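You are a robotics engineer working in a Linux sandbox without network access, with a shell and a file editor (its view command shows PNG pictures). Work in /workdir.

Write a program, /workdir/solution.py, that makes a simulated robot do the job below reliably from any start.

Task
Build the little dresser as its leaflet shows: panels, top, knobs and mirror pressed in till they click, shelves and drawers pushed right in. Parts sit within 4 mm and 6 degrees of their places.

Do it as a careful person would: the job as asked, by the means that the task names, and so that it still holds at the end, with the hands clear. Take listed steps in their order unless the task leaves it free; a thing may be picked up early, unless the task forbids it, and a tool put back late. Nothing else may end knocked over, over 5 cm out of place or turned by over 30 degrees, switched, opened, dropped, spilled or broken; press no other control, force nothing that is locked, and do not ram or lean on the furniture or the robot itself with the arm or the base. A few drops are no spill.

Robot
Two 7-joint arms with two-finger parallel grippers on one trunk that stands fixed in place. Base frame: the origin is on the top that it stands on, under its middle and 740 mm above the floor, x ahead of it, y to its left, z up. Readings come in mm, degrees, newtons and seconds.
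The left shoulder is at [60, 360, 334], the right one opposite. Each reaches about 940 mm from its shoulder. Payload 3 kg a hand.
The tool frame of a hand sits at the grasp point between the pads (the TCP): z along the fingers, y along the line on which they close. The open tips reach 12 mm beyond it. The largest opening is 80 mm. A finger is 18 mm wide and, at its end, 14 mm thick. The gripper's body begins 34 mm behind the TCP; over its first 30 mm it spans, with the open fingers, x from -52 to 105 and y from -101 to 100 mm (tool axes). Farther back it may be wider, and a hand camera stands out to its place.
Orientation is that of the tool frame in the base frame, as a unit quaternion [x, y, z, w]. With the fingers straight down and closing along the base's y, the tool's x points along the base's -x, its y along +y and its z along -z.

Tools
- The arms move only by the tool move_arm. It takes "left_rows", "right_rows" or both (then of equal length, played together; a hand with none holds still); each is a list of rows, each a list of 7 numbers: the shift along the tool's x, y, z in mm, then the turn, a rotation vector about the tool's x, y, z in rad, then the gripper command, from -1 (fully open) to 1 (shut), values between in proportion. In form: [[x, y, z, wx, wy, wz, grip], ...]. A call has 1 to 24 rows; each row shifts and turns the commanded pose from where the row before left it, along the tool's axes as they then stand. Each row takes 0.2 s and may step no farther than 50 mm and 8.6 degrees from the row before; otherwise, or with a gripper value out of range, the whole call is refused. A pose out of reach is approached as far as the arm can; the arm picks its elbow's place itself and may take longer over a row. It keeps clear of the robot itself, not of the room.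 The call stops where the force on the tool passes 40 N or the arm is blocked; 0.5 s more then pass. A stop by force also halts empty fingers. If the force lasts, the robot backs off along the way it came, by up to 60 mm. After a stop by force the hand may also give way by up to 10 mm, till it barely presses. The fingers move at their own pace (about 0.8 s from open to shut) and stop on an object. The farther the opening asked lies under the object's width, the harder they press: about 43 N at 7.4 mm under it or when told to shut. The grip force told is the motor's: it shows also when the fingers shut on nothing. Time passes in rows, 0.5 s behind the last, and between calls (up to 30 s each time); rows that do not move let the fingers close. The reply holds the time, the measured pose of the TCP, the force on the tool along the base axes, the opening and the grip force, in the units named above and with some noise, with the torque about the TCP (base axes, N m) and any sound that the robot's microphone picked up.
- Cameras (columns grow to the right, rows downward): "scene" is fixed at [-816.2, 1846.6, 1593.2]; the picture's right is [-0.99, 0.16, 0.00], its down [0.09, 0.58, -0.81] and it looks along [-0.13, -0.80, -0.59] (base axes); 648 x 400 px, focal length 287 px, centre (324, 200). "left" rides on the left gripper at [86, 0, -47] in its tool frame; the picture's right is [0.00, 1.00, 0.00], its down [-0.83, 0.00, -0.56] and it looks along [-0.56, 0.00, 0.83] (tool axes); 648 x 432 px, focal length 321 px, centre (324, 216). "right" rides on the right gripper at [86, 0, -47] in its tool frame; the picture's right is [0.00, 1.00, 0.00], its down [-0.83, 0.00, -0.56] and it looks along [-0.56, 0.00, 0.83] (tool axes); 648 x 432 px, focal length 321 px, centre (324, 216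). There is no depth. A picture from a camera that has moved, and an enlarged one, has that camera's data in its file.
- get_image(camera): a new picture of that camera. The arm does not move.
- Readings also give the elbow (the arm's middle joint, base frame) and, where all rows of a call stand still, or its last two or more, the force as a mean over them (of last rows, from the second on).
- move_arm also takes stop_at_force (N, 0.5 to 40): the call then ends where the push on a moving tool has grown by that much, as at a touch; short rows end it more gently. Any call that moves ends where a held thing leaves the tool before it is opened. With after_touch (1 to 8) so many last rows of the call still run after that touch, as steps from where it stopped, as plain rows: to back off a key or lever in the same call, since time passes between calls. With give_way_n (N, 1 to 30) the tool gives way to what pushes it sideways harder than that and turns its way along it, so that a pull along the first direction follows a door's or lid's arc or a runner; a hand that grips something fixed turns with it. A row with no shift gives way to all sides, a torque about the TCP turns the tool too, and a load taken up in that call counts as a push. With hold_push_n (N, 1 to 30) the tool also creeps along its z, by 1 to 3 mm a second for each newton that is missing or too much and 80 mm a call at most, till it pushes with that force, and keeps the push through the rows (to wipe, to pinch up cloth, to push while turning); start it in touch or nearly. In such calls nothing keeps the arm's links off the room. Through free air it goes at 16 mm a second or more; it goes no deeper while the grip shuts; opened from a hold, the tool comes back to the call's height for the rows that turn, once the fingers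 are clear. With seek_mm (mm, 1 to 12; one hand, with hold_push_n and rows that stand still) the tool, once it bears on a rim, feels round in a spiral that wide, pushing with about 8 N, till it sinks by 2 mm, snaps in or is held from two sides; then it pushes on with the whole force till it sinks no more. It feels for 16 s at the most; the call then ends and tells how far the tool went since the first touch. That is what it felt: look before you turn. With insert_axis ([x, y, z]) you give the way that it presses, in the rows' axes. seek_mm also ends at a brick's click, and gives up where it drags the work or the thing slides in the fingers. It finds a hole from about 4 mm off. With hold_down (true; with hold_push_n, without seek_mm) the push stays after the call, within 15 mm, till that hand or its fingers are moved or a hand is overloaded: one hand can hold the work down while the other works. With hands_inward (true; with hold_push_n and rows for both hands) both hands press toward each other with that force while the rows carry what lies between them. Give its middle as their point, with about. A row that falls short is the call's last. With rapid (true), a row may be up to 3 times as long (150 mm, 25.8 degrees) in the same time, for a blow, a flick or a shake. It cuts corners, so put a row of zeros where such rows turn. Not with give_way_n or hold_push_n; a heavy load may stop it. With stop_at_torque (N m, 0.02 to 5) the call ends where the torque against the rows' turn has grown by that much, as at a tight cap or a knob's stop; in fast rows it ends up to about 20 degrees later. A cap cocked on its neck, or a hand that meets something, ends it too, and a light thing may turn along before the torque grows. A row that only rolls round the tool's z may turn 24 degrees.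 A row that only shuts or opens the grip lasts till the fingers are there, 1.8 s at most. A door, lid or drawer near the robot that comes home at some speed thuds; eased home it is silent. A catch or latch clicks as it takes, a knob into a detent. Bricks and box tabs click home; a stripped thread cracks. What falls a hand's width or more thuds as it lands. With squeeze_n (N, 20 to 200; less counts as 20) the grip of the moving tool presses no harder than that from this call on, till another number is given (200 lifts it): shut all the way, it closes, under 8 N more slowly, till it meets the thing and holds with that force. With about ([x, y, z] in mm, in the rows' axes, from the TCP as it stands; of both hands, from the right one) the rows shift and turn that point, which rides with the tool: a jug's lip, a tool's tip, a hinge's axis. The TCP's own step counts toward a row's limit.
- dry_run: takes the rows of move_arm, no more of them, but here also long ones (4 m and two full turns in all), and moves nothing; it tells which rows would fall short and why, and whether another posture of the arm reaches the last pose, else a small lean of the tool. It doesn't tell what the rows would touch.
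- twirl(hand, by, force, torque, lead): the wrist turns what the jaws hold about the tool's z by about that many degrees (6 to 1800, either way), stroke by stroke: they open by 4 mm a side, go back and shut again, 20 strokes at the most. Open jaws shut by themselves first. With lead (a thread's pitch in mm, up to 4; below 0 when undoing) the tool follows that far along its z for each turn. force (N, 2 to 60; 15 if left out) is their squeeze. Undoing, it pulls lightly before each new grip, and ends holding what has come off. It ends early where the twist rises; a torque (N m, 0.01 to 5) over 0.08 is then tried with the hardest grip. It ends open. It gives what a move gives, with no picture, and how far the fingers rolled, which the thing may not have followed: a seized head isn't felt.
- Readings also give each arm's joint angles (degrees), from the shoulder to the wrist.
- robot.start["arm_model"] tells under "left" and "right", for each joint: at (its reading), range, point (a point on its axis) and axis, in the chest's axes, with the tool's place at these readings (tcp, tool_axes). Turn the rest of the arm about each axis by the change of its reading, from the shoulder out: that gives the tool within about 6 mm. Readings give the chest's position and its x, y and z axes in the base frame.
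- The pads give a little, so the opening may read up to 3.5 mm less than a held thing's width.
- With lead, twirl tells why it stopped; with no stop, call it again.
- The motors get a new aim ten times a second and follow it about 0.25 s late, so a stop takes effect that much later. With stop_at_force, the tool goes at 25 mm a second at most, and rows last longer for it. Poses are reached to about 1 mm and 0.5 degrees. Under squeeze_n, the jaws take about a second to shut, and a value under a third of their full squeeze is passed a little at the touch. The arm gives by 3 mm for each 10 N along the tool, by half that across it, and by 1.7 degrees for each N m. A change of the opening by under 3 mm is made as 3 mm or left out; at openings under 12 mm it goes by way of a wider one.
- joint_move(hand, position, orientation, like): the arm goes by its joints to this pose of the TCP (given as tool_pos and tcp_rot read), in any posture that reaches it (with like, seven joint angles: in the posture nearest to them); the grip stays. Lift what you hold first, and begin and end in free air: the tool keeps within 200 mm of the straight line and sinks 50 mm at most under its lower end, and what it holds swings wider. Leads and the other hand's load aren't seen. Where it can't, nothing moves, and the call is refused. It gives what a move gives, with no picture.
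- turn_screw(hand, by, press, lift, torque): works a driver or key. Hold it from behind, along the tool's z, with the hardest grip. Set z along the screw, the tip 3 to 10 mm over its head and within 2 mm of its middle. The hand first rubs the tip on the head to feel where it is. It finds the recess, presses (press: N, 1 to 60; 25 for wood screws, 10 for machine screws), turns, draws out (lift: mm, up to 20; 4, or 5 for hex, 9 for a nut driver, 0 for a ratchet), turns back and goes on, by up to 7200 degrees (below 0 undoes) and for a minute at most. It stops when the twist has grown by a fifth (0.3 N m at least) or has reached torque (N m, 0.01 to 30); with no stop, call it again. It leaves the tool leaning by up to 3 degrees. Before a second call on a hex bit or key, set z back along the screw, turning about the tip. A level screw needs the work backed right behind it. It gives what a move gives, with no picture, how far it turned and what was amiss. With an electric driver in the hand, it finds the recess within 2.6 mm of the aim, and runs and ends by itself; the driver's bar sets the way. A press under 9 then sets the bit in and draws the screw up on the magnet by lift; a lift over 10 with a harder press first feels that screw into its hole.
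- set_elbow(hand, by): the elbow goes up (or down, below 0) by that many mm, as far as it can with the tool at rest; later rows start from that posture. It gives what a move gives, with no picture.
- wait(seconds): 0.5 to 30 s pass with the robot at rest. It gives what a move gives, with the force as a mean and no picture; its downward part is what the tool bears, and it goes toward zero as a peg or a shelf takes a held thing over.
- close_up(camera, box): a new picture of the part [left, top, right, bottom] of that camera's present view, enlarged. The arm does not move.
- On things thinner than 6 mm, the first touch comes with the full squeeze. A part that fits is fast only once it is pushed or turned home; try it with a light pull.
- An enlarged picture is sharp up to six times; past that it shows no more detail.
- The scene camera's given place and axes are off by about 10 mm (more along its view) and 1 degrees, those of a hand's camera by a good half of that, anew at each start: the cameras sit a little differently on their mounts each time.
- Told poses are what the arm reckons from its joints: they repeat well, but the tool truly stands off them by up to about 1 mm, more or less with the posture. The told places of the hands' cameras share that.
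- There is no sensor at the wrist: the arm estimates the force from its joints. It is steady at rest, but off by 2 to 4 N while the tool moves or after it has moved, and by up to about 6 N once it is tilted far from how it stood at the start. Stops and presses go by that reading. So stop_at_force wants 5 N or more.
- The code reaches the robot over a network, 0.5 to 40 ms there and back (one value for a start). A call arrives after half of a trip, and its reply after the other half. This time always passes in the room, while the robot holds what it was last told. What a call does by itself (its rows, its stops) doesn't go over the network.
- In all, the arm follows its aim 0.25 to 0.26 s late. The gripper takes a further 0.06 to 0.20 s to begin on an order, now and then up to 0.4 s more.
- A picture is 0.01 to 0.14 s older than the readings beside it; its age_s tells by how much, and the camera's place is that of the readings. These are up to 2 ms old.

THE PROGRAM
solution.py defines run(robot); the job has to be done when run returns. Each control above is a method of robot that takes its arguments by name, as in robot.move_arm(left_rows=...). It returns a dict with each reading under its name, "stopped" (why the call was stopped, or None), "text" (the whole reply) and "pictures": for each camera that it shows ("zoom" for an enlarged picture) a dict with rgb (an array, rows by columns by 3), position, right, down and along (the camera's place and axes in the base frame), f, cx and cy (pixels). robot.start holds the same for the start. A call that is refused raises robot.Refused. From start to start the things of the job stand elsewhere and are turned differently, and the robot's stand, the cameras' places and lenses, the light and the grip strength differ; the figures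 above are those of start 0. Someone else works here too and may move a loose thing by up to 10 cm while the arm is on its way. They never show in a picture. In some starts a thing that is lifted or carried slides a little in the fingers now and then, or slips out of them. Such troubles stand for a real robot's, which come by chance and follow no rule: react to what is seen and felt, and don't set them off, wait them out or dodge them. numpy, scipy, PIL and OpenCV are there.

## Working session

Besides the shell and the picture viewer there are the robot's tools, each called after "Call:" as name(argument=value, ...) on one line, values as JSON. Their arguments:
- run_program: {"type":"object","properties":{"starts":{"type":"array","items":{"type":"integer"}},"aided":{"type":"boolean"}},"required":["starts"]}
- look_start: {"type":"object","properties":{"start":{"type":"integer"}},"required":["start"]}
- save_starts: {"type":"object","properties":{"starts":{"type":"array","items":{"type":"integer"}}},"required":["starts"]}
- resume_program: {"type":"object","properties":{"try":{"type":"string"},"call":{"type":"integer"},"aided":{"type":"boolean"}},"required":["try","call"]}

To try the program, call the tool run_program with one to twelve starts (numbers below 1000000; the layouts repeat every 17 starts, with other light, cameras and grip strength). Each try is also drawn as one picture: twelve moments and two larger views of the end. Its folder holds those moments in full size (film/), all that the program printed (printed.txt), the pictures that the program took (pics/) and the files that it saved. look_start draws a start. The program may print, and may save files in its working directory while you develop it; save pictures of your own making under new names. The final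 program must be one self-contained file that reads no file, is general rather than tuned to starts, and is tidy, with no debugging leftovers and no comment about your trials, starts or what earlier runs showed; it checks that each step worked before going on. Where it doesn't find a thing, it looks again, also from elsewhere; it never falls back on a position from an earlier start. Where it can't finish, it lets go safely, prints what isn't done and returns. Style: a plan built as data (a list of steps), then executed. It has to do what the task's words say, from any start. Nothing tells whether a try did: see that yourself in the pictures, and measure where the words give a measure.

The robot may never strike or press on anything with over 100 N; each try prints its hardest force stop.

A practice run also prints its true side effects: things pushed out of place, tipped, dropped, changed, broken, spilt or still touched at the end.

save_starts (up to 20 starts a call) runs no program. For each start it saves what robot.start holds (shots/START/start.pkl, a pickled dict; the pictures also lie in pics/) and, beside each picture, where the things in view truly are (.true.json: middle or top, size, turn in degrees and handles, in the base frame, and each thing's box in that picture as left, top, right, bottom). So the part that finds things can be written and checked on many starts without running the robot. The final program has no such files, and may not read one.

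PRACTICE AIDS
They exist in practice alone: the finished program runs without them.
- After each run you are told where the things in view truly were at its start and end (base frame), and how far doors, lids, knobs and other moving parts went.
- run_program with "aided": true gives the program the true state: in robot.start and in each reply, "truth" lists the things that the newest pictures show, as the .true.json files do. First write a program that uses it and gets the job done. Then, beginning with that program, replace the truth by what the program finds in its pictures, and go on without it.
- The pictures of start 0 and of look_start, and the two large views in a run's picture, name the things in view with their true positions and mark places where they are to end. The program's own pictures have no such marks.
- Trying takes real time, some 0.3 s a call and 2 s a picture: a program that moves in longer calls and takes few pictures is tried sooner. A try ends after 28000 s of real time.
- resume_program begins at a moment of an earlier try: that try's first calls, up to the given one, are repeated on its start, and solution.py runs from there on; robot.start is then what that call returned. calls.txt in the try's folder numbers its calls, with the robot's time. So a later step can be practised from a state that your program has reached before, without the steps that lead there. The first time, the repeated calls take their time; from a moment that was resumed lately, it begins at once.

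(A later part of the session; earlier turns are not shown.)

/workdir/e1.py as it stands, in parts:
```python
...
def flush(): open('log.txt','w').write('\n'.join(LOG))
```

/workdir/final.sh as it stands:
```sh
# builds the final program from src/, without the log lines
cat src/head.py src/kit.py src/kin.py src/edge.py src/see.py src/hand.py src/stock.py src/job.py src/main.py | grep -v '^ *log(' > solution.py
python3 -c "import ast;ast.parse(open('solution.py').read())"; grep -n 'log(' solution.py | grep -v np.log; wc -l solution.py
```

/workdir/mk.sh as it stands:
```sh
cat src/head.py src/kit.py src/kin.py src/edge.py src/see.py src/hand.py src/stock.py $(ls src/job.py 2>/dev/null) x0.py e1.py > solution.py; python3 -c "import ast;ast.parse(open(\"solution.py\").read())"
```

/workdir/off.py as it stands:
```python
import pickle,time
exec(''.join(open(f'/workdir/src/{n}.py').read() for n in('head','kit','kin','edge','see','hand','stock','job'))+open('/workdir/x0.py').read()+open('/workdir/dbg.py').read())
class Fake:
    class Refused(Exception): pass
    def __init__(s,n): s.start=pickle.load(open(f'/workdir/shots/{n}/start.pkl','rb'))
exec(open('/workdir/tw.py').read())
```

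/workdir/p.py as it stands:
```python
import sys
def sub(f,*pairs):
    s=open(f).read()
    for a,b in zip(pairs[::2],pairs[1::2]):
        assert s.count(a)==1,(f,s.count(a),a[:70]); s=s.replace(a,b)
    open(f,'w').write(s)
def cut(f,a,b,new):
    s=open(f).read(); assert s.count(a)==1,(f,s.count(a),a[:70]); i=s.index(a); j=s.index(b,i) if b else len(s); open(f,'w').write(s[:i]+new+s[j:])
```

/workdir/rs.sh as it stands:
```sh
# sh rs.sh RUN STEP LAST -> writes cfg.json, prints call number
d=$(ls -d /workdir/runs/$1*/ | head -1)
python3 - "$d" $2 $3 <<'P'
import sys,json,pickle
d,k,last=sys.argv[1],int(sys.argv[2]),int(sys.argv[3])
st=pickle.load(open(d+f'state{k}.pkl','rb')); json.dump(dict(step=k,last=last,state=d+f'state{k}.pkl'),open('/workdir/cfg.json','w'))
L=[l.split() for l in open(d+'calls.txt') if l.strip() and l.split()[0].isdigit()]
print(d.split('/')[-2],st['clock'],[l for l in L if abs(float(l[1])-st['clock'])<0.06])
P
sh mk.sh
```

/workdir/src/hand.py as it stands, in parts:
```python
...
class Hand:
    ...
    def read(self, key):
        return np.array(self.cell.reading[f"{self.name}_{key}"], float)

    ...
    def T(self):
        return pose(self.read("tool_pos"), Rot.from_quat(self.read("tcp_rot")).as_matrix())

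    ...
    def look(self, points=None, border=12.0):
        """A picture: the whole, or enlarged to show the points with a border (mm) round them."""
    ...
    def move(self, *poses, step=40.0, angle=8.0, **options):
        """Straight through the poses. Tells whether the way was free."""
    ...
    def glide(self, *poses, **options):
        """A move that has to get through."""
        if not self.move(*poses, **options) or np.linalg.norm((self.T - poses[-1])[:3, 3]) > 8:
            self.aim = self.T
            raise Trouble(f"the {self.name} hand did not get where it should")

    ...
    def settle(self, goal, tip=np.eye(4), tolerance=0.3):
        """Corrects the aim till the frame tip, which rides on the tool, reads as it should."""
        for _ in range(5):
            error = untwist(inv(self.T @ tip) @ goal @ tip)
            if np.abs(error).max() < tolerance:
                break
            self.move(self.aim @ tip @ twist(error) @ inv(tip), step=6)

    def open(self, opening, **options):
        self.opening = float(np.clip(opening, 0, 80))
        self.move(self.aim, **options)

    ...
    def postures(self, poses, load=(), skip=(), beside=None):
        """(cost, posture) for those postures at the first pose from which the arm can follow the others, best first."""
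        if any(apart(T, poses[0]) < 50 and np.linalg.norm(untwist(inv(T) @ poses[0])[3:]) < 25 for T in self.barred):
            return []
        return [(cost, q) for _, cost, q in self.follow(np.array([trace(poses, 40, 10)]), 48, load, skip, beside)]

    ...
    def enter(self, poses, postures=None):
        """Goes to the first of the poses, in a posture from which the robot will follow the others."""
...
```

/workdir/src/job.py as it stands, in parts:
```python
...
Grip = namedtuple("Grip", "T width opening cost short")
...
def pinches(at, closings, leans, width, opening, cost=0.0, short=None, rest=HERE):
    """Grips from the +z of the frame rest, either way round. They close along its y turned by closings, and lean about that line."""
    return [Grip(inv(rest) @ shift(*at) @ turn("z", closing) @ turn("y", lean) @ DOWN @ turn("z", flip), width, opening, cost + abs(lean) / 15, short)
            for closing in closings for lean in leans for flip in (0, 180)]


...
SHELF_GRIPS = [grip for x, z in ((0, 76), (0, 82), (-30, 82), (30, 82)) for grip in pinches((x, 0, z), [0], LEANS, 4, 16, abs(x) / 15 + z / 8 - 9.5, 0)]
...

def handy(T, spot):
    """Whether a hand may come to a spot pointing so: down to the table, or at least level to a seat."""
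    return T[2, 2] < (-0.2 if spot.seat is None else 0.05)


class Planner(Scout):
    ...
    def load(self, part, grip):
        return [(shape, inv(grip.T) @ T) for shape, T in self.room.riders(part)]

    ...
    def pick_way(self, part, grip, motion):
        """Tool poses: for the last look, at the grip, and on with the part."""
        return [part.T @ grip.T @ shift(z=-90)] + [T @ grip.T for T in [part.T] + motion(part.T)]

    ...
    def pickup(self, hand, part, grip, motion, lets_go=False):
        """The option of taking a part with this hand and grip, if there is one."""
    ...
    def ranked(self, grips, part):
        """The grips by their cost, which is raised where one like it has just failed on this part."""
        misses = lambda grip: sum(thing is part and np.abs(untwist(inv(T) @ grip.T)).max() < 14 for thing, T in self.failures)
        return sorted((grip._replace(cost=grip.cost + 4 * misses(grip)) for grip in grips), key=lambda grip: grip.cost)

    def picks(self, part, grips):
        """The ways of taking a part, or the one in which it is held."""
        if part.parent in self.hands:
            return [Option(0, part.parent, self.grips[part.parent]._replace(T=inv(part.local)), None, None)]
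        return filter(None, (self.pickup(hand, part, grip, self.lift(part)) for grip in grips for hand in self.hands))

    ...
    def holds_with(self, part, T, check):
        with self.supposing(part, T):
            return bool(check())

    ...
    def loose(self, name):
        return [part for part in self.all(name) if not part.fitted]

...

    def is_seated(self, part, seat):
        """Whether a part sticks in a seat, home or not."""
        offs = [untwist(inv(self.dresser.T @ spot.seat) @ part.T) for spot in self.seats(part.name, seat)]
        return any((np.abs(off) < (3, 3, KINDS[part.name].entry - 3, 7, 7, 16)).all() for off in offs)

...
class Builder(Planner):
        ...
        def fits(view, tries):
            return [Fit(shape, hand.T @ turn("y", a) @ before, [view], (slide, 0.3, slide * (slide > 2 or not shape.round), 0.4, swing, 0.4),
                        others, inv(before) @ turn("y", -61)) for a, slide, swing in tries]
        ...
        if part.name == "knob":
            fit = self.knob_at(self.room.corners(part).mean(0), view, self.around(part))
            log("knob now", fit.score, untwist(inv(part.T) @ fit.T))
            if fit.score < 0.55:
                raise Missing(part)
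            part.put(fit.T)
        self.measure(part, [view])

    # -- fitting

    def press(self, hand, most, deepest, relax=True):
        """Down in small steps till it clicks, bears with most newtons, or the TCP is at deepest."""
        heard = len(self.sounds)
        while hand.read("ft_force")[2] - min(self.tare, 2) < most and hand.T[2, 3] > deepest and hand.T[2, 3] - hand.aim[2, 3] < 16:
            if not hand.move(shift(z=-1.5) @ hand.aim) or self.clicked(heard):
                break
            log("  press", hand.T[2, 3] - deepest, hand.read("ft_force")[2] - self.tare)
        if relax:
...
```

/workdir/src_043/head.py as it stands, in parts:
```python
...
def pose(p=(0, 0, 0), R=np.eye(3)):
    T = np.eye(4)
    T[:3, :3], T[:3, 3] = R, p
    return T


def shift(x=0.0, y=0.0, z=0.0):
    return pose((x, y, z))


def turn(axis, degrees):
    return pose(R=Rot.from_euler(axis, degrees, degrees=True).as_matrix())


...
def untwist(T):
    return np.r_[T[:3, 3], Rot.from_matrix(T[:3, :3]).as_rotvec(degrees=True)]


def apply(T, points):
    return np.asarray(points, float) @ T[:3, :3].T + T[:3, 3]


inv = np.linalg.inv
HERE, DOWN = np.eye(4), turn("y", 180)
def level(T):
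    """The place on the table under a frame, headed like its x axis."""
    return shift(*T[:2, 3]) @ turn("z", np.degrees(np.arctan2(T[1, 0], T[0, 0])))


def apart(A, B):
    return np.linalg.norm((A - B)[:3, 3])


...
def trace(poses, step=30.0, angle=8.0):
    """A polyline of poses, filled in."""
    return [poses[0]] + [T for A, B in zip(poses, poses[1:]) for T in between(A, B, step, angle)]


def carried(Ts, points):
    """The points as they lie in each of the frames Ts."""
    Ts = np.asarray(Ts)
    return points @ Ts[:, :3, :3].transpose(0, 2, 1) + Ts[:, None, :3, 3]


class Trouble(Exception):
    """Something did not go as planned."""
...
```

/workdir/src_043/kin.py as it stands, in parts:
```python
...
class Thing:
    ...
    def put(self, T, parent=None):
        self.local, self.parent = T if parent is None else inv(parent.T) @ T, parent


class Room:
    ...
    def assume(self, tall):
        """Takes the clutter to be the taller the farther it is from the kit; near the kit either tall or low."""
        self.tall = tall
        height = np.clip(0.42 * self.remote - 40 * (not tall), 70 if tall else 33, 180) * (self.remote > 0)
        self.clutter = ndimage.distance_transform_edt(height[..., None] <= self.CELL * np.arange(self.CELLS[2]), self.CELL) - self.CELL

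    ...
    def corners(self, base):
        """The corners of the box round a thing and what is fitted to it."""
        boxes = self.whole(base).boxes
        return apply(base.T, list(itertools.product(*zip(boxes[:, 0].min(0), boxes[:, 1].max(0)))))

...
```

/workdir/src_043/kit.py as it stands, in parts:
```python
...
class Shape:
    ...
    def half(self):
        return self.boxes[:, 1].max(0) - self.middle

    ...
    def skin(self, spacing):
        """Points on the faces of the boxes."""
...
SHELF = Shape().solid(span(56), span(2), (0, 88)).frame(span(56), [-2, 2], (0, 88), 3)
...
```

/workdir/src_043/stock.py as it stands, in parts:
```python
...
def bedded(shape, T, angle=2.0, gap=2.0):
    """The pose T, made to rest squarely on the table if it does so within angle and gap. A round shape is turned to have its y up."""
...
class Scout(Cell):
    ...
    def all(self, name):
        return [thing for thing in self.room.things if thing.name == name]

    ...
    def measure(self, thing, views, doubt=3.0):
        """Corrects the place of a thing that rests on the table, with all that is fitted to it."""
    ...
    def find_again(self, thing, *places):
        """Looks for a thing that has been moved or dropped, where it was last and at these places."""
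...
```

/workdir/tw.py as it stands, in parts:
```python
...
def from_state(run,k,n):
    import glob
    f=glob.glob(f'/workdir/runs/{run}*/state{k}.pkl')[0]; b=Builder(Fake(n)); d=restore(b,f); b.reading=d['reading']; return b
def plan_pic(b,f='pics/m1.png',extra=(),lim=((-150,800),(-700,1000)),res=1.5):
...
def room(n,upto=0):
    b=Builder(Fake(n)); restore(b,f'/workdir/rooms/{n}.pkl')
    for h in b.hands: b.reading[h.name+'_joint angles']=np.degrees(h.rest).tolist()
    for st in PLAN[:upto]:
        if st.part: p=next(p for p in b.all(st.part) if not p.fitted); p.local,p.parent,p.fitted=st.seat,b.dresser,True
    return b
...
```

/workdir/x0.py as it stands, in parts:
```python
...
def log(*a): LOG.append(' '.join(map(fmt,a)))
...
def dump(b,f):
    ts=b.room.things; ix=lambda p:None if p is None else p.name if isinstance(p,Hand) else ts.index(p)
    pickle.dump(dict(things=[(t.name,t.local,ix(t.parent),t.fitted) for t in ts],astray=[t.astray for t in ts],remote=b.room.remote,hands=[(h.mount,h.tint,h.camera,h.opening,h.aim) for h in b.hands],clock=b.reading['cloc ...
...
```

```bash
cd /workdir && python3 - <<'E'
import json,glob
f=sorted(glob.glob('shots/0/pics/*true.json')+glob.glob('shots/0/*true.json'))[0]
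d=json.load(open(f))
for t in (d if isinstance(d,list) else d.get('things',d)):
    if any(k in str(t.get('name','')) for k in ('block','shelf')): print({k:v for k,v in t.items() if k!='box'})
E
cat > exp.py <<'E'
part=[p for p in b.loose('shelf') if p.root is p][0]; b.room.assume(False); block=b.all('panel block')[0]
FLAT=shift(y=44,z=2)@turn('x',90)
def centre(part): return shift(*apply(part.T,(0,0,44))[:2])@level(pose(R=part.T[:3,:3]))
C=centre(part); log('C',untwist(C),untwist(block.T))
G=min((block.T@shift(sx*110,50)@turn('z',90*sx) for sx in (-1,1)),key=lambda G:apart(G,C))
h=b.hands[0]
way=None
for a in (0,180):
  for f in (0,180):
    tool=lambda T,z=0:T@shift(z=16+z)@DOWN@turn('z',f)
    C0=C@turn('z',a); w=[tool(C0,90),tool(C0),tool(pose(C0[:3,3],G[:3,:3])),tool(G@shift(y=2)),tool(G,90)]
    sp=h.fits(w,40,[part],skip=[]); po=h.postures(w); log(a,f,sp,po[:1] and po[0][0])
    if po and h.fits(w,40,skip=[part])>0 and (way is None or po[0][0]<way[0]): way=(po[0][0],w,po,f)
_,w,po,f=way
h.enter(w,po); h.open(40); h.glide(shift(z=15)@w[1]); h.move(shift(z=-4)@w[1],step=2,stop_at_force=8); log('touch',h.T[2,3],h.read('ft_force'))
dz=h.T[2,3]-16
h.move(*[shift(z=dz)@T for T in w[2:4]],step=10,angle=6,hold_push_n=10); log('dragged',untwist(inv(w[3])@h.T),h.read('ft_force'))
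h.aim=h.T; h.glide(w[4]); part.put(G@FLAT); v=h.look(np.vstack([b.room.corners(part),b.room.corners(block)])); b.measure(block,[v]); b.measure(part,[v]); log('gap',untwist(inv(block.T)@centre(part)))
dump(b,'state51.pkl'); log('clock',b.reading['clock']); flush()
E
sh rs.sh 046_start41 50 6
```

```text
{'name': 'slide-in shelf', 'centre': [532.0, 281.0, 49.0], 'size': [112.0, 88.0, 4.0], 'yaw': 1.0, 'tilt': 90, 'foot_top_z': [5.0, 93.0]}
{'name': 'slide-in shelf', 'centre': [533.0, 240.0, 49.0], 'size': [112.0, 88.0, 4.0], 'yaw': 1.0, 'tilt': 90, 'foot_top_z': [5.0, 93.0]}
{'name': 'panel block', 'centre': [532.0, 302.0, 10.0], 'size': [236.0, 132.0, 19.0], 'yaw': -89.0, 'tilt': 0, 'foot_top_z': [0.0, 19.0]}
{'name': 'knob block', 'centre': [425.0, -219.0, 9.0], 'size': [40.0, 144.0, 17.0], 'yaw': -72.0, 'tilt': 0, 'foot_top_z': [0.0, 17.0]}
046_start41 447.6 [['387', '447.6', 's', 'move_arm'], ['388', '447.6', 's', 'close_up']]
```

Call:
resume_program(try="046_start41", call=388)

```text
start 41: the program ran to its end; ended at 448 s after 2 calls; force stops 0; side effects: none; picture: runs/047_start41/film.png
truly, at the start (base frame, mm): dresser plinth middle [238.0, 113.0, 9.0], turned 44.0 degrees; slide-in shelf middle [441.0, 237.0, 49.0], turned -3.0 degrees; slide-in shelf middle [439.0, 196.0, 49.0], turned -3.0 degrees; little drawer middle [420.0, -116.0, 19.0], turned -178.0 degrees; little drawer middle [228.0, -253.0, 19.0], turned 167.0 degrees; back panel middle [447.0, 360.0, 80.0], turned -3.0 degrees; side panel middle [445.0, 319.0, 80.0], turned -93.0 degrees; side panel middle [443.0, 278.0, 80.0], turned -93.0 degrees; dresser top middle [233.0, 328.0, 14.0], turned -71.0 degrees; round mirror middle [438.0, 155.0, 57.0],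 turned -3.0 degrees; dresser leaflet middle [646.0, -77.0, 133.0], turned -91.0 degrees; panel block middle [442.0, 257.0, 10.0], turned -93.0 degrees; knob block middle [446.0, -243.0, 9.0], turned -92.0 degrees; dish divider middle [265.0, 495.0, 35.0], turned -180.0 degrees; dish divider middle [265.0, 535.0, 35.0], turned -180.0 degrees; dish divider middle [265.0, 575.0, 35.0], turned -180.0 degrees
truly, at the end (base frame, mm): dresser plinth middle [424.0, 28.0, 54.0], turned 75.0 degrees; slide-in shelf middle [601.0, 247.0, 2.0], turned 180.0 degrees; slide-in shelf middle [439.0, 196.0, 49.0], turned -3.0 degrees; little drawer middle [200.0, -88.0, 19.0], turned 155.0 degrees; little drawer middle [420.0, -116.0, 19.0], turned -178.0 degrees; little drawer middle [228.0, -253.0, 19.0], turned 167.0 degrees; back panel middle [356.0, 46.0, 10.0], turned -105.0 degrees; side panel middle [371.0, 103.0, 57.0], turned -105.0 degrees; side panel middle [341.0, -11.0, 57.0], turned 75.0 degrees; dresser top middle [283.0, 66.0, 54.0], turned 75.0 degrees; drawer knob middle [396.0, -242.0, 20.0], turned -92.0 degrees; drawer knob middle [446.0, -243.0, 20.0], turned -92.0 degrees; drawer knob middle [477.0, -292.0, 8.0], turned -1.0 degrees; round mirror middle [438.0, 155.0, 57.0], turned -3.0 degrees; panel block middle [442.0, 257.0, 10.0], turned -93.0 degrees; dish divider middle [265.0, 495.0, 35.0], turned -180.0 degrees
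Traceback (most recent call last):
  File "solution.py", line 2170, in run
    if os.path.exists('/workdir/exp.py'): exec(open('/workdir/exp.py').read(),globals()|{'b':b})
                                          ~~~~^^^^^^^^^^^^^^^^^^^^^^^^^^^^^^^^^^^^^^^^^^^^^^^^^^
  File "<string>", line 14, in <module>
TypeError: cannot unpack non-iterable NoneType object
```

```bash
cd /workdir && cat runs/047_start41/log.txt; echo; cat tw.py | head -60
```

```text
C [600.4 246.2 0.0 0.0 0.0 -0.4] [441.8 257.0 0.0 -0.1 0.1 -2.7]
0 0 -2.95 2.55
0 180 -2.91 2.17
180 0 -2.96 []
180 180 -2.91 2.60
# room from truth (development only)
def truth_world(c,truth):
    W={}; cnt={}
    def add(n,s,T,par=None):
        W[n]=Thing(n,s,T,W.get(par)); c.room.things.append(W[n])
    g=lambda s:[t for t in truth if t['name']==s]
    P=lambda t,a=0:shift(*t['centre'][:2])@turn('z',t['yaw']+a)
    add('plinth',PLINTH,P(g('dresser plinth')[0])); add('top',TOP,P(g('dresser top')[0]))
    b=g('back panel')[0]; add('block',PANEL_BLOCK,P(b)@shift(y=-102.5))
    add('back',BACK,shift(0,102.5,19),'block'); add('side0',SIDE,shift(0,61.5,19),'block'); add('side1',SIDE,shift(0,20.5,19),'block')
    add('mirror',MIRROR,shift(0,-102.5,19),'block'); add('shelf0',SHELF,shift(0,-20.5,5),'block'); add('shelf1',SHELF,shift(0,-61.5,5),'block')
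    for k,t in enumerate(g('little drawer')): add(f'drawer{k}',DRAWER,P(t)@turn('x',90)@shift(z=44.35))
    add('kb',KNOB_BLOCK,P(g('knob block')[0]))
    for k,t in enumerate(g('drawer knob')): add(f'knob{k}',KNOB,P(t)@(shift(z=17) if t['tilt']<30 else shift(z=8)@turn('x',90)@shift(z=-3.6)))
    for k,t in enumerate(truth):
        if 'leaflet' in t['name']: add(f'leaflet{k}',LEAFLET,P(t))
        elif any(s in t['name'] for s in('tray','divider','cup','ball','column')):
            sz=t['size']
            if 'tray' in t['name']: add(f'c{k}',Shape().solid(span(85),span(60),(0,30)),P(t))
            else: add(f'c{k}',Shape().solid(span(sz[0]/2),span(sz[1]/2),(0,t['foot_top_z'][1])),P(t))
    return W
class FakeD:
    class Refused(Exception): pass
    def __init__(s,n):
        from vd import data
        s.d=data(n); s.start=s.d['start']
def dview(d,tag,mount=np.eye(4),tint=None):
    p=d['pics'][tag]; l=p['last']; h=p['hand']; T=pose(l[h+'_tool_pos'],Rot.from_quat(l[h+'_tcp_rot']).as_matrix())
    told=told_pose(p); cam=inv(pose(d['start'][h+'_tool_pos'],Rot.from_quat(d['start'][h+'_tcp_rot']).as_matrix()))@told_pose(d['start']['pictures'][h]); told[:3,3]=T[:3,3]-told[:3,:3]@inv(cam)[:3,3]
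    v=View(p,told,mount,[(FINGER,T@turn('z',a)@shift(y=l[h+'_grip_width']/2)) for a in(0,180)],tint); v.tool=T; v.width=l[h+'_grip_width']; return v
def survey_views(d,M={'l':np.eye(4),'r':np.eye(4)}):
    out=[]
    for s,tags in(('l',('lS0','lS1','lS2')),('r',('rS0','rS1'))):
        vs=[dview(d,t,M[s]) for t in tags if t in d['pics']]; t=table_tint(vs)
        for v in vs: v.tint=t
        out+=vs
    return out
def from_state(run,k,n):
    import glob
    f=glob.glob(f'/workdir/runs/{run}*/state{k}.pkl')[0]; b=Builder(Fake(n)); d=restore(b,f); b.reading=d['reading']; return b
def plan_pic(b,f='pics/m1.png',extra=(),lim=((-150,800),(-700,1000)),res=1.5):
    W,H=int((lim[1][1]-lim[1][0])/res),int((lim[0][1]-lim[0][0])/res); im=np.full((H,W,3),235,np.uint8)
    px=lambda p:np.c_[(lim[1][1]-p[:,1])/res,(lim[0][1]-p[:,0])/res].astype(np.int32)
    for z,col in((2,(190,190,190)),(9,(150,150,150))):
        for i,j in np.argwhere(b.room.clutter[:,:,z]<=0): cv2.circle(im,tuple(map(int,px(np.array([[Room.CORNER[0]+5*i,Room.CORNER[1]+5*j]]))[0])),2,col,-1)
    for s,T,col in [(t.shape,t.T,(0,0,200) if t.root is b.dresser else (120,60,0)) for t in b.room.things]+[(s,T,(0,160,0)) for s,T in extra]:
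        for box in s.boxes: cv2.polylines(im,[cv2.convexHull(px(apply(T,list(itertools.product(*box.T)))))],True,col,1)
    for h in b.hands:
        for r in (100,400,650): cv2.circle(im,tuple(map(int,px(h.arm.points[:1])[0])),int(r/res),(0,200,200),1)
    if f: cv2.imwrite(f,im)
    return im
def room(n,upto=0):
    b=Builder(Fake(n)); restore(b,f'/workdir/rooms/{n}.pkl')
    for h in b.hands: b.reading[h.name+'_joint angles']=np.degrees(h.rest).tolist()
    for st in PLAN[:upto]:
        if st.part: p=next(p for p in b.all(st.part) if not p.fitted); p.local,p.parent,p.fitted=st.seat,b.dresser,True
    return b
def vroom(n):
    b=Builder(Fake(n)); restore(b,f'/workdir/rooms/v{n}.pkl')
    for h in b.hands: b.reading[h.name+'_joint angles']=np.degrees(h.rest).tolist()
```

```bash
cd /workdir && cp -r src src_045 && python3 - <<'E'
from p import *
sub('src/job.py','''def handy(T, spot):''','''FLAT_SHELF, UPRIGHT_SHELF = shift(y=44, z=2) @ turn("x", 90), shift(y=42)
BACKSTOPS = [turn("z", a) @ shift(x, -half - 44) for a, half, places in ((90, 66, (0, -35, 35, -70, 70)), (0, 118, (0,))) for x in places]
PRY_GRIPS = [Grip(inv(FLAT_SHELF) @ shift(y=-48, z=2.1) @ turn("x", 5) @ shift(y=24, z=12) @ DOWN @ turn("z", flip), 0, 48, 0, None) for flip in (0, 180)]


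def prying(T):
    """How a fingertip moves that raises a flat shelf by one edge, while the other bears on something: as shifts of the shelf's pose T."""
    place, a = T @ inv(FLAT_SHELF), np.radians(np.arange(0, 91, 5))
    radius = 88 - np.interp(a, (0, 0.5, 1.1, 1.6), (1, 2.5, 2.5, 1.5))
    return [place @ shift(0, y, z) @ FLAT_SHELF for y, z in zip(92 - radius * np.cos(a) - 2 * np.sin(a), radius * np.sin(a) + 2 * np.cos(a) - 2.1)]


def footing(part):
    """The place on the table under the middle of a plate."""
    return level(part.T @ shift(*part.shape.middle))


def handy(T, spot):''',
'''    def is_seated(self, part, seat):''','''    def sliding(self, part, goal, push=0):
        """An option and its motion for sliding a plate over bare table, till its footing is at goal and then by push along that one's y."""
        start, ground, rng = footing(part), self.room.ground([part, *self.hands]), np.random.default_rng(0)
        outline = apply(inv(start) @ part.T, part.shape.skin(15))
        face = turn("x", 90 * np.sign(part.T[2, 1])) @ shift(*-part.shape.middle)
        grips = [grip for x, y in ((0, 0), (-20, 0), (20, 0), (0, -22), (0, 22)) for grip in pinches((x, y, 12.5 + part.shape.half[1]), (0, 90), [0], 0, 20, rest=face)]
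        for spread, ending, tried in itertools.product(range(0, 160, 2), (0, 180), [[]]):
            via = shift(*rng.normal(0, spread, 2)) @ start @ turn("z", rng.normal(0, spread))
            way = [via, goal @ turn("z", ending), goal @ shift(y=push) @ turn("z", ending)]
            spare = ground(carried(trace([start, *way[:2]], 8, 6), outline)).min(1)
            if len(tried) < 3 and (spare >= np.minimum(3, spare[0] - 1.5 + 0.5 * np.arange(len(spare)))).all():
                tried.append(way)
                motion = lambda T: [place @ inv(start) @ T for place in way]
                option = next(filter(None, (self.pickup(hand, part, grip, motion, True) for grip in grips for hand in self.hands)), None)
                if option:
                    return option, motion

    def pry_option(self, part):
        options = [self.pickup(hand, part, grip, prying, True) for hand in self.hands for grip in self.ranked(PRY_GRIPS, part)]
        return min(filter(None, options), key=lambda option: option.cost, default=None)

    def backstops(self, part):
        """The footings along the panel block at which a shelf can be stood up, the nearest first."""
        block, ground = self.all("panel block")[0], self.room.ground([part, *self.hands])
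        for place in sorted((block.T @ turn("z", a) @ T for a in (0, 180) for T in BACKSTOPS), key=lambda place: apart(place, footing(part))):
            if ground(apply(place @ shift(y=-8) @ FLAT_SHELF, SHELF.skin(15))).min() > 3 \\
                    and self.holds_with(part, place @ FLAT_SHELF, lambda: self.pry_option(part)) \\
                    and self.holds_with(part, place @ UPRIGHT_SHELF, lambda: any(self.picks(part, SHELF_GRIPS))):
                yield place

    def is_seated(self, part, seat):''',
'''    # -- fitting
''','''    def slide(self, part, option, motion):
        """Moves a plate over the table with the fingertips pressed on its face."""
        hand, way = option.hand, self.pick_way(part, option.grip, motion)
        hand.open(option.grip.opening)
        hand.enter(way, option.postures)
        hand.glide(way[1] @ shift(z=-12), stop_at_force=12)
        hand.move(way[1] @ shift(z=12), step=2, stop_at_force=8)
        touch = inv(way[1]) @ hand.T
        log("slide", untwist(touch), hand.read("ft_force"))
        hand.move(*[T @ touch for T in way[2:]], step=10, angle=6, hold_push_n=10)
        log("slid", untwist(inv(way[-1]) @ hand.T), hand.read("ft_force"))
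        hand.aim = hand.T
        hand.glide(hand.aim @ shift(z=-105))
        part.put(motion(part.T)[-1])
        return hand

    def stand_up(self, part):
        """A shelf is too wide for the jaws. One that lies flat is slid against the panel block, and raised there by its other edge."""
        block = self.all("panel block")[0]
        place, plan = next(((place, plan) for place in self.backstops(part) for plan in [self.sliding(part, place @ shift(y=-8), 8)] if plan), (None, None))
        if not plan:
            return False
        hand = self.slide(part, *plan)
        part.put(place @ FLAT_SHELF)
        option = self.pry_option(part)
        hand = option.hand
        hand.enter(self.pick_way(part, option.grip, prying), option.postures)
        hand.open(option.grip.opening)
        view, place = hand.look(np.vstack([self.room.corners(part), self.room.corners(block)])), inv(block.T) @ place
        self.measure(block, [view])
        self.measure(part, [view])
        place = block.T @ place
        log("lies", untwist(inv(place) @ footing(part)))
        way = self.pick_way(part, option.grip, lambda T: prying(place @ FLAT_SHELF))
        hand.glide(shift(z=15) @ way[1], step=15, stop_at_force=15)
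        hand.settle(shift(z=15) @ way[1])
        hand.move(shift(z=-15) @ hand.aim, step=3, stop_at_force=8)
        hand.settle(way[1])
        error = hand.aim @ inv(way[1])
        for T in way[2:]:
            hand.move(error @ T, step=3)
            log("pry", untwist(inv(T) @ hand.T), hand.read("ft_force"))
        hand.glide(shift(z=6) @ hand.aim, step=1)
        hand.glide(hand.aim @ shift(z=-100))
        part.put(place @ UPRIGHT_SHELF)
        self.measure(part, [hand.look(self.room.corners(part), 60)])
        return True

    # -- fitting
''')
E
cat > exp.py <<'E'
part=[p for p in b.loose('shelf') if p.root is p][0]; b.room.assume(False)
log('stood',b.stand_up(part)); dump(b,'state51.pkl'); log('clock',b.reading['clock']); flush()
E
cat > t10.py <<'E'
exec(open('off.py').read())
b=from_state('046_start41',50,7); part=[p for p in b.loose('shelf') if p.root is p][0]; b.room.assume(False)
t=time.time(); ps=list(b.backstops(part)); print([untwist(p).round() for p in ps],time.time()-t)
for p in ps:
    t=time.time(); r=b.sliding(part,p@shift(y=-8),8); print(r and (r[0].hand.name,r[0].cost,[untwist(level(T@shift(z=44))).round() for T in r[1](part.T)]),time.time()-t)
plan_pic(b,extra=[(SHELF,p@FLAT_SHELF) for p in ps],lim=((50,800),(-300,700)))
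E
python3 t10.py
```

```text
[array([552., 252.,  -0.,  -0.,   0.,  87.]), array([553., 287.,  -0.,  -0.,   0.,  87.]), array([555., 322.,  -0.,  -0.,   0.,  87.]), array([332., 262.,   0.,  -0.,  -0., -93.]), array([334., 297.,   0.,  -0.,  -0., -93.]), array([335., 332.,   0.,  -0.,  -0., -93.])] 1.9126577377319336
('left', np.float64(3.308499476565541), [array([619., 257.,   0.,   0.,   0.,   3.]), array([560., 251.,   0.,   0.,   0.,  87.]), array([552., 252.,   0.,   0.,   0.,  87.])]) 0.2767298221588135
('left', np.float64(3.33270845302096), [array([619., 257.,   0.,   0.,   0.,   3.]), array([561., 286.,   0.,   0.,   0.,  87.]), array([553., 287.,   0.,   0.,   0.,  87.])]) 0.27130675315856934
('left', np.float64(3.3258559425219296), [array([619., 257.,   0.,   0.,   0.,   3.]), array([563., 321.,   0.,   0.,   0.,  87.]), array([555., 322.,   0.,   0.,   0.,  87.])]) 0.2716677188873291
None 0.3330569267272949
None 0.3301069736480713
None 0.3278019428253174
```

View /workdir/pics/m1.png

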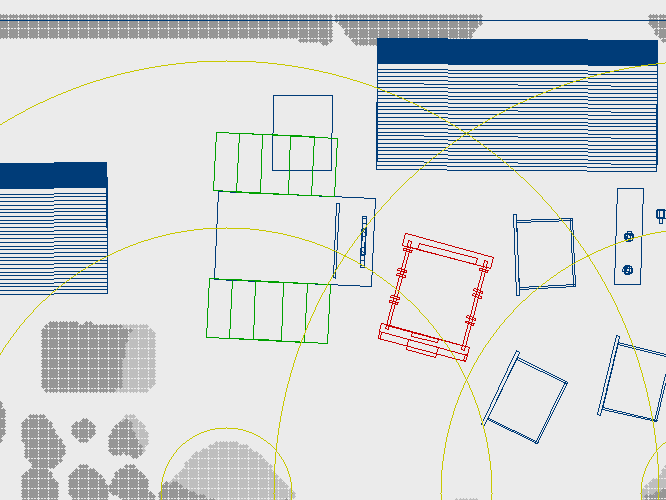

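```bash
cd /workdir && sh rs.sh 046_start41 50 6
```

```text
046_start41 447.6 [['387', '447.6', 's', 'move_arm'], ['388', '447.6', 's', 'close_up']]
```

Call:
resume_program(try="046_start41", call=388)

```text
start 41: the program ran to its end; ended at 473 s after 18 calls; force stops 0; side effects: none; picture: runs/048_start41/film.png
truly, at the start (base frame, mm): dresser plinth middle [238.0, 113.0, 9.0], turned 44.0 degrees; slide-in shelf middle [441.0, 237.0, 49.0], turned -3.0 degrees; slide-in shelf middle [439.0, 196.0, 49.0], turned -3.0 degrees; little drawer middle [420.0, -116.0, 19.0], turned -178.0 degrees; little drawer middle [228.0, -253.0, 19.0], turned 167.0 degrees; back panel middle [447.0, 360.0, 80.0], turned -3.0 degrees; side panel middle [445.0, 319.0, 80.0], turned -93.0 degrees; side panel middle [443.0, 278.0, 80.0], turned -93.0 degrees; dresser top middle [233.0, 328.0, 14.0], turned -71.0 degrees; round mirror middle [438.0, 155.0, 57.0], turned -3.0 degrees; dresser leaflet middle [646.0, -77.0, 133.0], turned -91.0 degrees; panel block middle [442.0, 257.0, 10.0], turned -93.0 degrees; knob block middle [446.0, -243.0, 9.0], turned -92.0 degrees; dish divider middle [265.0, 495.0, 35.0], turned -180.0 degrees; dish divider middle [265.0, 535.0, 35.0], turned -180.0 degrees; dish divider middle [265.0, 575.0, 35.0], turned -180.0 degrees
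truly, at the end (base frame, mm): dresser plinth middle [424.0, 28.0, 54.0], turned 75.0 degrees; slide-in shelf middle [568.0, 251.0, 2.0], turned -145.0 degrees; slide-in shelf middle [432.0, 195.0, 49.0], turned -2.0 degrees; little drawer middle [200.0, -88.0, 19.0], turned 155.0 degrees; little drawer middle [420.0, -116.0, 19.0], turned -178.0 degrees; back panel middle [356.0, 46.0, 10.0], turned -105.0 degrees; side panel middle [371.0, 103.0, 57.0], turned -105.0 degrees; side panel middle [341.0, -11.0, 57.0], turned 75.0 degrees; dresser top middle [283.0, 66.0, 54.0], turned 75.0 degrees; round mirror middle [431.0, 154.0, 57.0], turned -2.0 degrees; panel block middle [433.0, 257.0, 10.0], turned -92.0 degrees; dresser leaflet middle [646.0, -77.0, 133.0], turned -91.0 degrees; dish divider middle [265.0, 495.0, 35.0], turned -180.0 degrees; dish divider middle [265.0, 535.0, 35.0], turned -180.0 degrees
TROUBLE -1 the panel block has shifted
```

```bash
cd /workdir && cut -c1-170 runs/048_start41/log.txt
```

```text
  STOP 462.90 stopped in row 9 (left hand): the force on the tool changed by as much as was asked; the commanded pose now lies on the row's line 8 [51.2 42.8 -35.9 120.7 
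slide [-0.4 0.2 -0.3 -0.0 -0.2 0.0] [0.0 2.0 1.2]
slid [-3.0 1.3 -0.2 -0.0 -0.8 0.1] [4.9 1.9 10.1]
  pic 1
measure panel block 0.68 [-8.9 -2.0 0.0 -0.0 0.0 0.7]
TROUBLE the panel block has shifted
```

```bash
cd /workdir && python3 - <<'E'
from p import *
cut('src/job.py','FLAT_SHELF, UPRIGHT_SHELF =','def footing(part):','''FLAT_SHELF, UPRIGHT_SHELF = shift(y=44, z=2) @ turn("x", 90), shift(y=47)
BACKSTOPS = [turn("z", a) @ shift(x, -half - 44) for a, half, places in ((90, 66, (0, -35, 35, -70, 70)), (0, 118, (0,))) for x in places]
PRY_GRIPS = [Grip(inv(FLAT_SHELF) @ shift(y=-49, z=2.1) @ turn("x", 5) @ shift(y=24, z=12) @ DOWN @ turn("z", flip), 0, 48, 0, None) for flip in (0, 180)]


def prying(T):
    """How a fingertip moves that raises a flat shelf by one edge, as shifts of its pose T. It keeps pressing the other edge on a backstop that yields."""
    degrees = np.linspace(0, 91, 20)
    a, foot, radius = np.radians(degrees), np.interp(degrees, (0, 60), (94.5, 98)), np.interp(degrees, (50, 70), (88, 86.5))
    shifts = zip(foot - radius * np.cos(a) - 2 * np.sin(a), radius * np.sin(a) + 2 * np.cos(a) - 2)
    return [T @ inv(FLAT_SHELF) @ shift(0, y, z) @ FLAT_SHELF for y, z in shifts]


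''')
cut('src/job.py','    def sliding(self','    def pry_option','''    def sliding(self, part, goal):
        """An option and its motion for sliding a plate over bare table, till its footing is at goal, either way round."""
        start, ground, rng = footing(part), self.room.ground([part, *self.hands]), np.random.default_rng(0)
        outline, half = apply(inv(start) @ part.T, part.shape.skin(15)), part.shape.half
        face = turn("x", 90 * np.sign(part.T[2, 1])) @ shift(*-part.shape.middle)
        grips = [grip for closing, x, y in ((90, 0, 0), (90, 0, -22), (90, 0, 22), (0, 0, 0), (0, -25, 0), (0, 25, 0))
                 for grip in pinches((x, y, 12 + half[1]), [closing], [0], 0, min(80, 2 * half[0 if closing else 2] - 36), rest=face)]
        ends = sorted((goal, goal @ turn("z", 180)), key=lambda end: -end[:3, 0] @ start[:3, 0])
        ways = ([shift(*rng.normal(0, spread, 2)) @ start @ turn("z", rng.normal(0, spread)), end] for spread in range(0, 160, 2) for end in ends)

        def is_free(way):
            spare = ground(carried(trace([start, *way], 8, 6), outline)).min(1)
            return (spare >= np.minimum(3, spare[0] - 1.5 + 0.5 * np.arange(len(spare)))).all()
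        for way in itertools.islice(filter(is_free, ways), 4):
            motion = lambda T: [place @ inv(start) @ T for place in way]
            option = next(filter(None, (self.pickup(hand, part, grip, motion, True) for grip in grips for hand in self.hands)), None)
            if option:
                return option, motion

''')
cut('src/job.py','    def slide(self, part','    # -- fitting\n','''    def slide(self, part, option, motion):
        """Moves a plate over the table with the fingertips pressed on its face."""
        hand, way = option.hand, self.pick_way(part, option.grip, motion)
        hand.enter(way, option.postures)
        hand.open(option.grip.opening)
        hand.glide(way[1] @ shift(z=-12), stop_at_force=12)
        hand.move(way[1] @ shift(z=12), step=2, stop_at_force=8)
        touch = inv(way[1]) @ hand.T
        log("slide", untwist(touch), hand.read("ft_force"))
        hand.move(*[T @ touch for T in way[2:]], step=10, angle=6, hold_push_n=10)
        log("slid", untwist(inv(way[-1]) @ hand.T), hand.read("ft_force"))
        hand.aim = hand.T
        hand.glide(hand.aim @ shift(z=-105))
        part.put(motion(part.T)[-1])
        self.measure(part, [hand.look(self.room.corners(part), 25)])

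    def pry(self, part, place):
        """Pushes a flat shelf to a place along the panel block, and raises it there by its other edge."""
        block, option = self.all("panel block")[0], self.pry_option(part)
        if not option:
            raise Trouble("no hand gets at the edge of the shelf")
        hand, place = option.hand, inv(block.T) @ place
        hand.enter(self.pick_way(part, option.grip, prying), option.postures)
        hand.open(option.grip.opening)
        view = hand.look(np.vstack([self.room.corners(part), self.room.corners(block)]))
        self.measure(block, [view])
        self.measure(part, [view])
        place, start = block.T @ place, bedded(SHELF, part.T) @ option.grip.T
        log("lies", untwist(inv(place) @ footing(part)))
        hand.glide(shift(z=15) @ start, step=15, stop_at_force=15)
        hand.settle(shift(z=15) @ start)
        hand.move(shift(z=-15) @ hand.aim, step=3, stop_at_force=8)
        hand.settle(start)
        error = hand.aim @ inv(start)
        for T in [T @ option.grip.T for T in prying(place @ FLAT_SHELF)]:
            hand.move(error @ T, step=4)
            log("pry", untwist(inv(T) @ hand.T)[:3], hand.read("ft_force"))
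        hand.glide(shift(z=6) @ hand.aim, step=1)
        hand.glide(hand.aim @ shift(z=-100))
        part.put(place @ UPRIGHT_SHELF)
        view = hand.look(np.vstack([self.room.corners(part), self.room.corners(block)]))
        self.measure(block, [view])
        self.measure(part, [view])

    def stand_up(self, part):
        """A shelf is too wide for the jaws. Takes one that lies flat a step further toward standing against the panel block, if it can."""
        for place in self.backstops(part):
            if footing(part)[:3, 0] @ place[:3, 0] * part.T[2, 1] < 0 or part.T[2, 1] < 0:
                part.put(part.T @ shift(z=44) @ turn("y" if part.T[2, 1] > 0 else "x" if footing(part)[:3, 0] @ place[:3, 0] > 0 else "z", 180) @ shift(z=-44))
            off = untwist(inv(place @ FLAT_SHELF) @ part.T)
            log("off", off)
            if (np.abs(off) < (18, 1, 20, 2, 10, 2)).all():
                self.pry(part, place @ shift(x=(inv(place) @ footing(part))[0, 3]))
                return True
            plan = self.sliding(part, place @ shift(y=-8))
            if plan:
                self.slide(part, *plan)
                return True
        return False

''')
sub('src/job.py','''            if footing(part)[:3, 0] @ place[:3, 0] * part.T[2, 1] < 0 or part.T[2, 1] < 0:
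                part.put(part.T @ shift(z=44) @ turn("y" if part.T[2, 1] > 0 else "x" if footing(part)[:3, 0] @ place[:3, 0] > 0 else "z", 180) @ shift(z=-44))
            off = untwist(inv(place @ FLAT_SHELF) @ part.T)
''','''            alike = [part.T @ shift(z=44) @ turn(axis, 180) @ shift(z=-44) for axis in "xyz"]
            part.put(max([part.T, *alike], key=lambda T: np.trace(inv(place @ FLAT_SHELF) @ T)))
            off = untwist(inv(place @ FLAT_SHELF) @ part.T)
''')
E
cat > exp.py <<'E'
part=[p for p in b.loose('shelf') if p.root is p][0]; b.room.assume(False)
for k in range(4):
    if part.T[2,2]>0.9: break
    try: log('stood',b.stand_up(part))
    except Missing as e: log('T',e); b.find_again(e.thing)
    except Trouble as e: log('T',e)
    dump(b,f'state{51+k}.pkl'); log('clock',b.reading['clock']); flush()
E
sh rs.sh 046_start41 50 6
```

```text
046_start41 447.6 [['387', '447.6', 's', 'move_arm'], ['388', '447.6', 's', 'close_up']]
```

Call:
resume_program(try="046_start41", call=388)

```text
start 41: the program ran to its end; ended at 448 s after 2 calls; force stops 0; side effects: none; picture: runs/049_start41/film.png
truly, at the start (base frame, mm): dresser plinth middle [238.0, 113.0, 9.0], turned 44.0 degrees; slide-in shelf middle [441.0, 237.0, 49.0], turned -3.0 degrees; slide-in shelf middle [439.0, 196.0, 49.0], turned -3.0 degrees; little drawer middle [420.0, -116.0, 19.0], turned -178.0 degrees; little drawer middle [228.0, -253.0, 19.0], turned 167.0 degrees; back panel middle [447.0, 360.0, 80.0], turned -3.0 degrees; side panel middle [445.0, 319.0, 80.0], turned -93.0 degrees; side panel middle [443.0, 278.0, 80.0], turned -93.0 degrees; dresser top middle [233.0, 328.0, 14.0], turned -71.0 degrees; round mirror middle [438.0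, 155.0, 57.0], turned -3.0 degrees; dresser leaflet middle [646.0, -77.0, 133.0], turned -91.0 degrees; panel block middle [442.0, 257.0, 10.0], turned -93.0 degrees; knob block middle [446.0, -243.0, 9.0], turned -92.0 degrees; dish divider middle [265.0, 495.0, 35.0], turned -180.0 degrees; dish divider middle [265.0, 535.0, 35.0], turned -180.0 degrees; dish divider middle [265.0, 575.0, 35.0], turned -180.0 degrees
truly, at the end (base frame, mm): dresser plinth middle [424.0, 28.0, 54.0], turned 75.0 degrees; slide-in shelf middle [601.0, 247.0, 2.0], turned 180.0 degrees; slide-in shelf middle [439.0, 196.0, 49.0], turned -3.0 degrees; little drawer middle [200.0, -88.0, 19.0], turned 155.0 degrees; little drawer middle [420.0, -116.0, 19.0], turned -178.0 degrees; little drawer middle [228.0, -253.0, 19.0], turned 167.0 degrees; back panel middle [356.0, 46.0, 10.0], turned -105.0 degrees; side panel middle [371.0, 103.0, 57.0], turned -105.0 degrees; side panel middle [341.0, -11.0, 57.0], turned 75.0 degrees; dresser top middle [283.0, 66.0, 54.0], turned 75.0 degrees; drawer knob middle [396.0, -242.0, 20.0], turned -92.0 degrees; drawer knob middle [446.0, -243.0, 20.0], turned -92.0 degrees; drawer knob middle [477.0, -292.0, 8.0], turned -1.0 degrees; round mirror middle [438.0, 155.0, 57.0], turned -3.0 degrees; panel block middle [442.0, 257.0, 10.0], turned -93.0 degrees; dish divider middle [265.0, 495.0, 35.0], turned -180.0 degrees
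```

```bash
cd /workdir && cut -c1-130 runs/049_start41/log.txt | grep -v pic | head -70
```

```text
off [40.6 0.3 91.2 0.0 -87.7 0.1]
off [5.6 0.3 91.2 0.0 -87.7 0.1]
off [-29.4 0.3 91.2 0.0 -87.7 0.1]
off [47.3 0.1 -226.7 -0.0 -87.7 -0.1]
off [82.3 0.1 -226.7 -0.0 -87.7 -0.1]
off [117.3 0.1 -226.7 -0.0 -87.7 -0.1]
stood False
clock 447.60
off [40.6 0.3 91.2 0.0 -87.7 0.1]
off [5.6 0.3 91.2 0.0 -87.7 0.1]
off [-29.4 0.3 91.2 0.0 -87.7 0.1]
off [47.3 0.1 -226.7 -0.0 -87.7 -0.1]
off [82.3 0.1 -226.7 -0.0 -87.7 -0.1]
off [117.3 0.1 -226.7 -0.0 -87.7 -0.1]
stood False
clock 447.60
off [40.6 0.3 91.2 0.0 -87.7 0.1]
off [5.6 0.3 91.2 0.0 -87.7 0.1]
off [-29.4 0.3 91.2 0.0 -87.7 0.1]
off [47.3 0.1 -226.7 -0.0 -87.7 -0.1]
off [82.3 0.1 -226.7 -0.0 -87.7 -0.1]
off [117.3 0.1 -226.7 -0.0 -87.7 -0.1]
stood False
clock 447.60
off [40.6 0.3 91.2 0.0 -87.7 0.1]
off [5.6 0.3 91.2 0.0 -87.7 0.1]
off [-29.4 0.3 91.2 0.0 -87.7 0.1]
off [47.3 0.1 -226.7 -0.0 -87.7 -0.1]
off [82.3 0.1 -226.7 -0.0 -87.7 -0.1]
off [117.3 0.1 -226.7 -0.0 -87.7 -0.1]
stood False
clock 447.60
```

```bash
cd /workdir && python3 - <<'E'
from p import *
sub('src/job.py','pinches((x, y, 12 + half[1])','pinches((x, y, 12.5 + half[1])',
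'''            off = untwist(inv(place @ FLAT_SHELF) @ part.T)
            log("off", off)
            if (np.abs(off) < (18, 1, 20, 2, 10, 2)).all():
                self.pry(part, place @ shift(x=(inv(place) @ footing(part))[0, 3]))
''','''            off = untwist(inv(place) @ part.T @ inv(FLAT_SHELF))
            log("off", off)
            if (np.abs(off) < (18, 20, 1, 2, 2, 10)).all():
                self.pry(part, place @ shift(x=off[0]))
''')
sub('t10.py','p@shift(y=-8),8)','p@shift(y=-8))')
E
python3 t10.py;  sh rs.sh 046_start41 50 6
```

```text
[array([552., 252.,  -0.,  -0.,   0.,  87.]), array([553., 287.,  -0.,  -0.,   0.,  87.]), array([555., 322.,  -0.,  -0.,   0.,  87.]), array([332., 262.,   0.,  -0.,  -0., -93.]), array([334., 297.,   0.,  -0.,  -0., -93.]), array([335., 332.,   0.,  -0.,  -0., -93.])] 2.058577537536621
('left', np.float64(3.3001492198640285), [array([619., 257.,   0.,   0.,   0.,   3.]), array([560., 251.,   0.,   0.,   0.,  87.])]) 0.2638866901397705
('left', np.float64(3.287314257569242), [array([619., 257.,   0.,   0.,   0.,   3.]), array([561., 286.,   0.,   0.,   0.,  87.])]) 0.26764535903930664
('left', np.float64(3.2905296721501323), [array([619., 257.,   0.,   0.,   0.,   3.]), array([563., 321.,   0.,   0.,   0.,  87.])]) 0.26322054862976074
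None 0.3376190662384033
None 0.3378424644470215
None 0.33794236183166504
046_start41 447.6 [['387', '447.6', 's', 'move_arm'], ['388', '447.6', 's', 'close_up']]
```

Call:
resume_program(try="046_start41", call=388)

```text
start 41: the program ran to its end; ended at 448 s after 2 calls; force stops 0; side effects: none; picture: runs/050_start41/film.png
truly, at the start (base frame, mm): dresser plinth middle [238.0, 113.0, 9.0], turned 44.0 degrees; slide-in shelf middle [441.0, 237.0, 49.0], turned -3.0 degrees; slide-in shelf middle [439.0, 196.0, 49.0], turned -3.0 degrees; little drawer middle [420.0, -116.0, 19.0], turned -178.0 degrees; little drawer middle [228.0, -253.0, 19.0], turned 167.0 degrees; back panel middle [447.0, 360.0, 80.0], turned -3.0 degrees; side panel middle [445.0, 319.0, 80.0], turned -93.0 degrees; side panel middle [443.0, 278.0, 80.0], turned -93.0 degrees; dresser top middle [233.0, 328.0, 14.0], turned -71.0 degrees; round mirror middle [438.0, 155.0, 57.0], turned -3.0 degrees; dresser leaflet middle [646.0, -77.0, 133.0], turned -91.0 degrees; panel block middle [442.0, 257.0, 10.0], turned -93.0 degrees; knob block middle [446.0, -243.0, 9.0], turned -92.0 degrees; dish divider middle [265.0, 495.0, 35.0], turned -180.0 degrees; dish divider middle [265.0, 535.0, 35.0], turned -180.0 degrees; dish divider middle [265.0, 575.0, 35.0], turned -180.0 degrees
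truly, at the end (base frame, mm): dresser plinth middle [424.0, 28.0, 54.0], turned 75.0 degrees; slide-in shelf middle [601.0, 247.0, 2.0], turned 180.0 degrees; slide-in shelf middle [439.0, 196.0, 49.0], turned -3.0 degrees; little drawer middle [200.0, -88.0, 19.0], turned 155.0 degrees; little drawer middle [420.0, -116.0, 19.0], turned -178.0 degrees; little drawer middle [228.0, -253.0, 19.0], turned 167.0 degrees; back panel middle [356.0, 46.0, 10.0], turned -105.0 degrees; side panel middle [371.0, 103.0, 57.0], turned -105.0 degrees; side panel middle [341.0, -11.0, 57.0], turned 75.0 degrees; dresser top middle [283.0, 66.0, 54.0], turned 75.0 degrees; drawer knob middle [396.0, -242.0, 20.0], turned -92.0 degrees; drawer knob middle [446.0, -243.0, 20.0], turned -92.0 degrees; drawer knob middle [477.0, -292.0, 8.0], turned -1.0 degrees; round mirror middle [438.0, 155.0, 57.0], turned -3.0 degrees; panel block middle [442.0, 257.0, 10.0], turned -93.0 degrees; dish divider middle [265.0, 495.0, 35.0], turned -180.0 degrees
```

```bash
cd /workdir && cut -c1-110 runs/050_start41/log.txt | grep -v pic | head -70
```

```text
off [-3.4 -49.0 0.2 0.0 -0.1 -87.7]
off [-38.4 -49.0 0.2 0.0 -0.1 -87.7]
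off [-73.4 -49.0 0.2 0.0 -0.1 -87.7]
off [3.4 269.0 0.2 -0.0 0.1 -87.7]
off [38.4 269.0 0.2 -0.0 0.1 -87.7]
off [73.4 269.0 0.2 -0.0 0.1 -87.7]
stood False
clock 447.60
off [-3.4 -49.0 0.2 0.0 -0.1 -87.7]
off [-38.4 -49.0 0.2 0.0 -0.1 -87.7]
off [-73.4 -49.0 0.2 0.0 -0.1 -87.7]
off [3.4 269.0 0.2 -0.0 0.1 -87.7]
off [38.4 269.0 0.2 -0.0 0.1 -87.7]
off [73.4 269.0 0.2 -0.0 0.1 -87.7]
stood False
clock 447.60
off [-3.4 -49.0 0.2 0.0 -0.1 -87.7]
off [-38.4 -49.0 0.2 0.0 -0.1 -87.7]
off [-73.4 -49.0 0.2 0.0 -0.1 -87.7]
off [3.4 269.0 0.2 -0.0 0.1 -87.7]
off [38.4 269.0 0.2 -0.0 0.1 -87.7]
off [73.4 269.0 0.2 -0.0 0.1 -87.7]
stood False
clock 447.60
off [-3.4 -49.0 0.2 0.0 -0.1 -87.7]
off [-38.4 -49.0 0.2 0.0 -0.1 -87.7]
off [-73.4 -49.0 0.2 0.0 -0.1 -87.7]
off [3.4 269.0 0.2 -0.0 0.1 -87.7]
off [38.4 269.0 0.2 -0.0 0.1 -87.7]
off [73.4 269.0 0.2 -0.0 0.1 -87.7]
stood False
clock 447.60
```

```bash
cd /workdir && grep -n "def finger_balls" -A8 src/kin.py; cat > t10.py <<'E'
exec(open('off.py').read())
b=from_state('046_start41',50,7); part=[p for p in b.loose('shelf') if p.root is p][0]; b.room.assume(False)
b.slide=lambda *a:print('slide',a[1].cost)
print(b.stand_up(part)); print(part.T.round(2))
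h=b.hands[0]; face = turn("x", 90 * np.sign(part.T[2, 1])) @ shift(*-part.shape.middle)
g=pinches((0,0,14.5),[90],[0],0,76,rest=face)[0]; w=b.pick_way(part,g,lambda T:[]); print(w[1].round(2),h.fits(w,76,[part]))
E
python3 t10.py
```

```text
72:def finger_balls(opening):
73-    """Balls (x, y, z, radius) round the two fingers, in the tool's frame."""
74-    one = [(x, y, z, 3.5) for x in (-6.5, -2, 2, 6.5) for y in (3, 7, 11.5) for z in (9.5, 5, 0, -5) if abs(x) > 3 or y > 10 or z > 9]
75-    one += [(x, y, z, 6) for x in (-5, 5) for y, z in ((12, -10), (15, -16), (19, -23), (21, -30), (7, -29))]
76-    return np.array([(x, sign * (y + opening / 2), z, r) for x, y, z, r in one for sign in (-1, 1)])
77-
78-
79-HAND_BALLS = np.array(
80-    [(x, y, -43, 12) for x in (-11, 11) for y in np.linspace(-92, 92, 15)]
False
[[ -1.     0.     0.01 600.06]
 [  0.01  -0.     1.   202.17]
 [  0.     1.     0.     2.  ]
 [  0.     0.     0.     1.  ]]
[[  0.01   1.    -0.   600.4 ]
 [  1.    -0.01   0.   246.16]
 [  0.    -0.    -1.    16.5 ]
 [  0.     0.     0.     1.  ]] 4.440892098500626e-15
```

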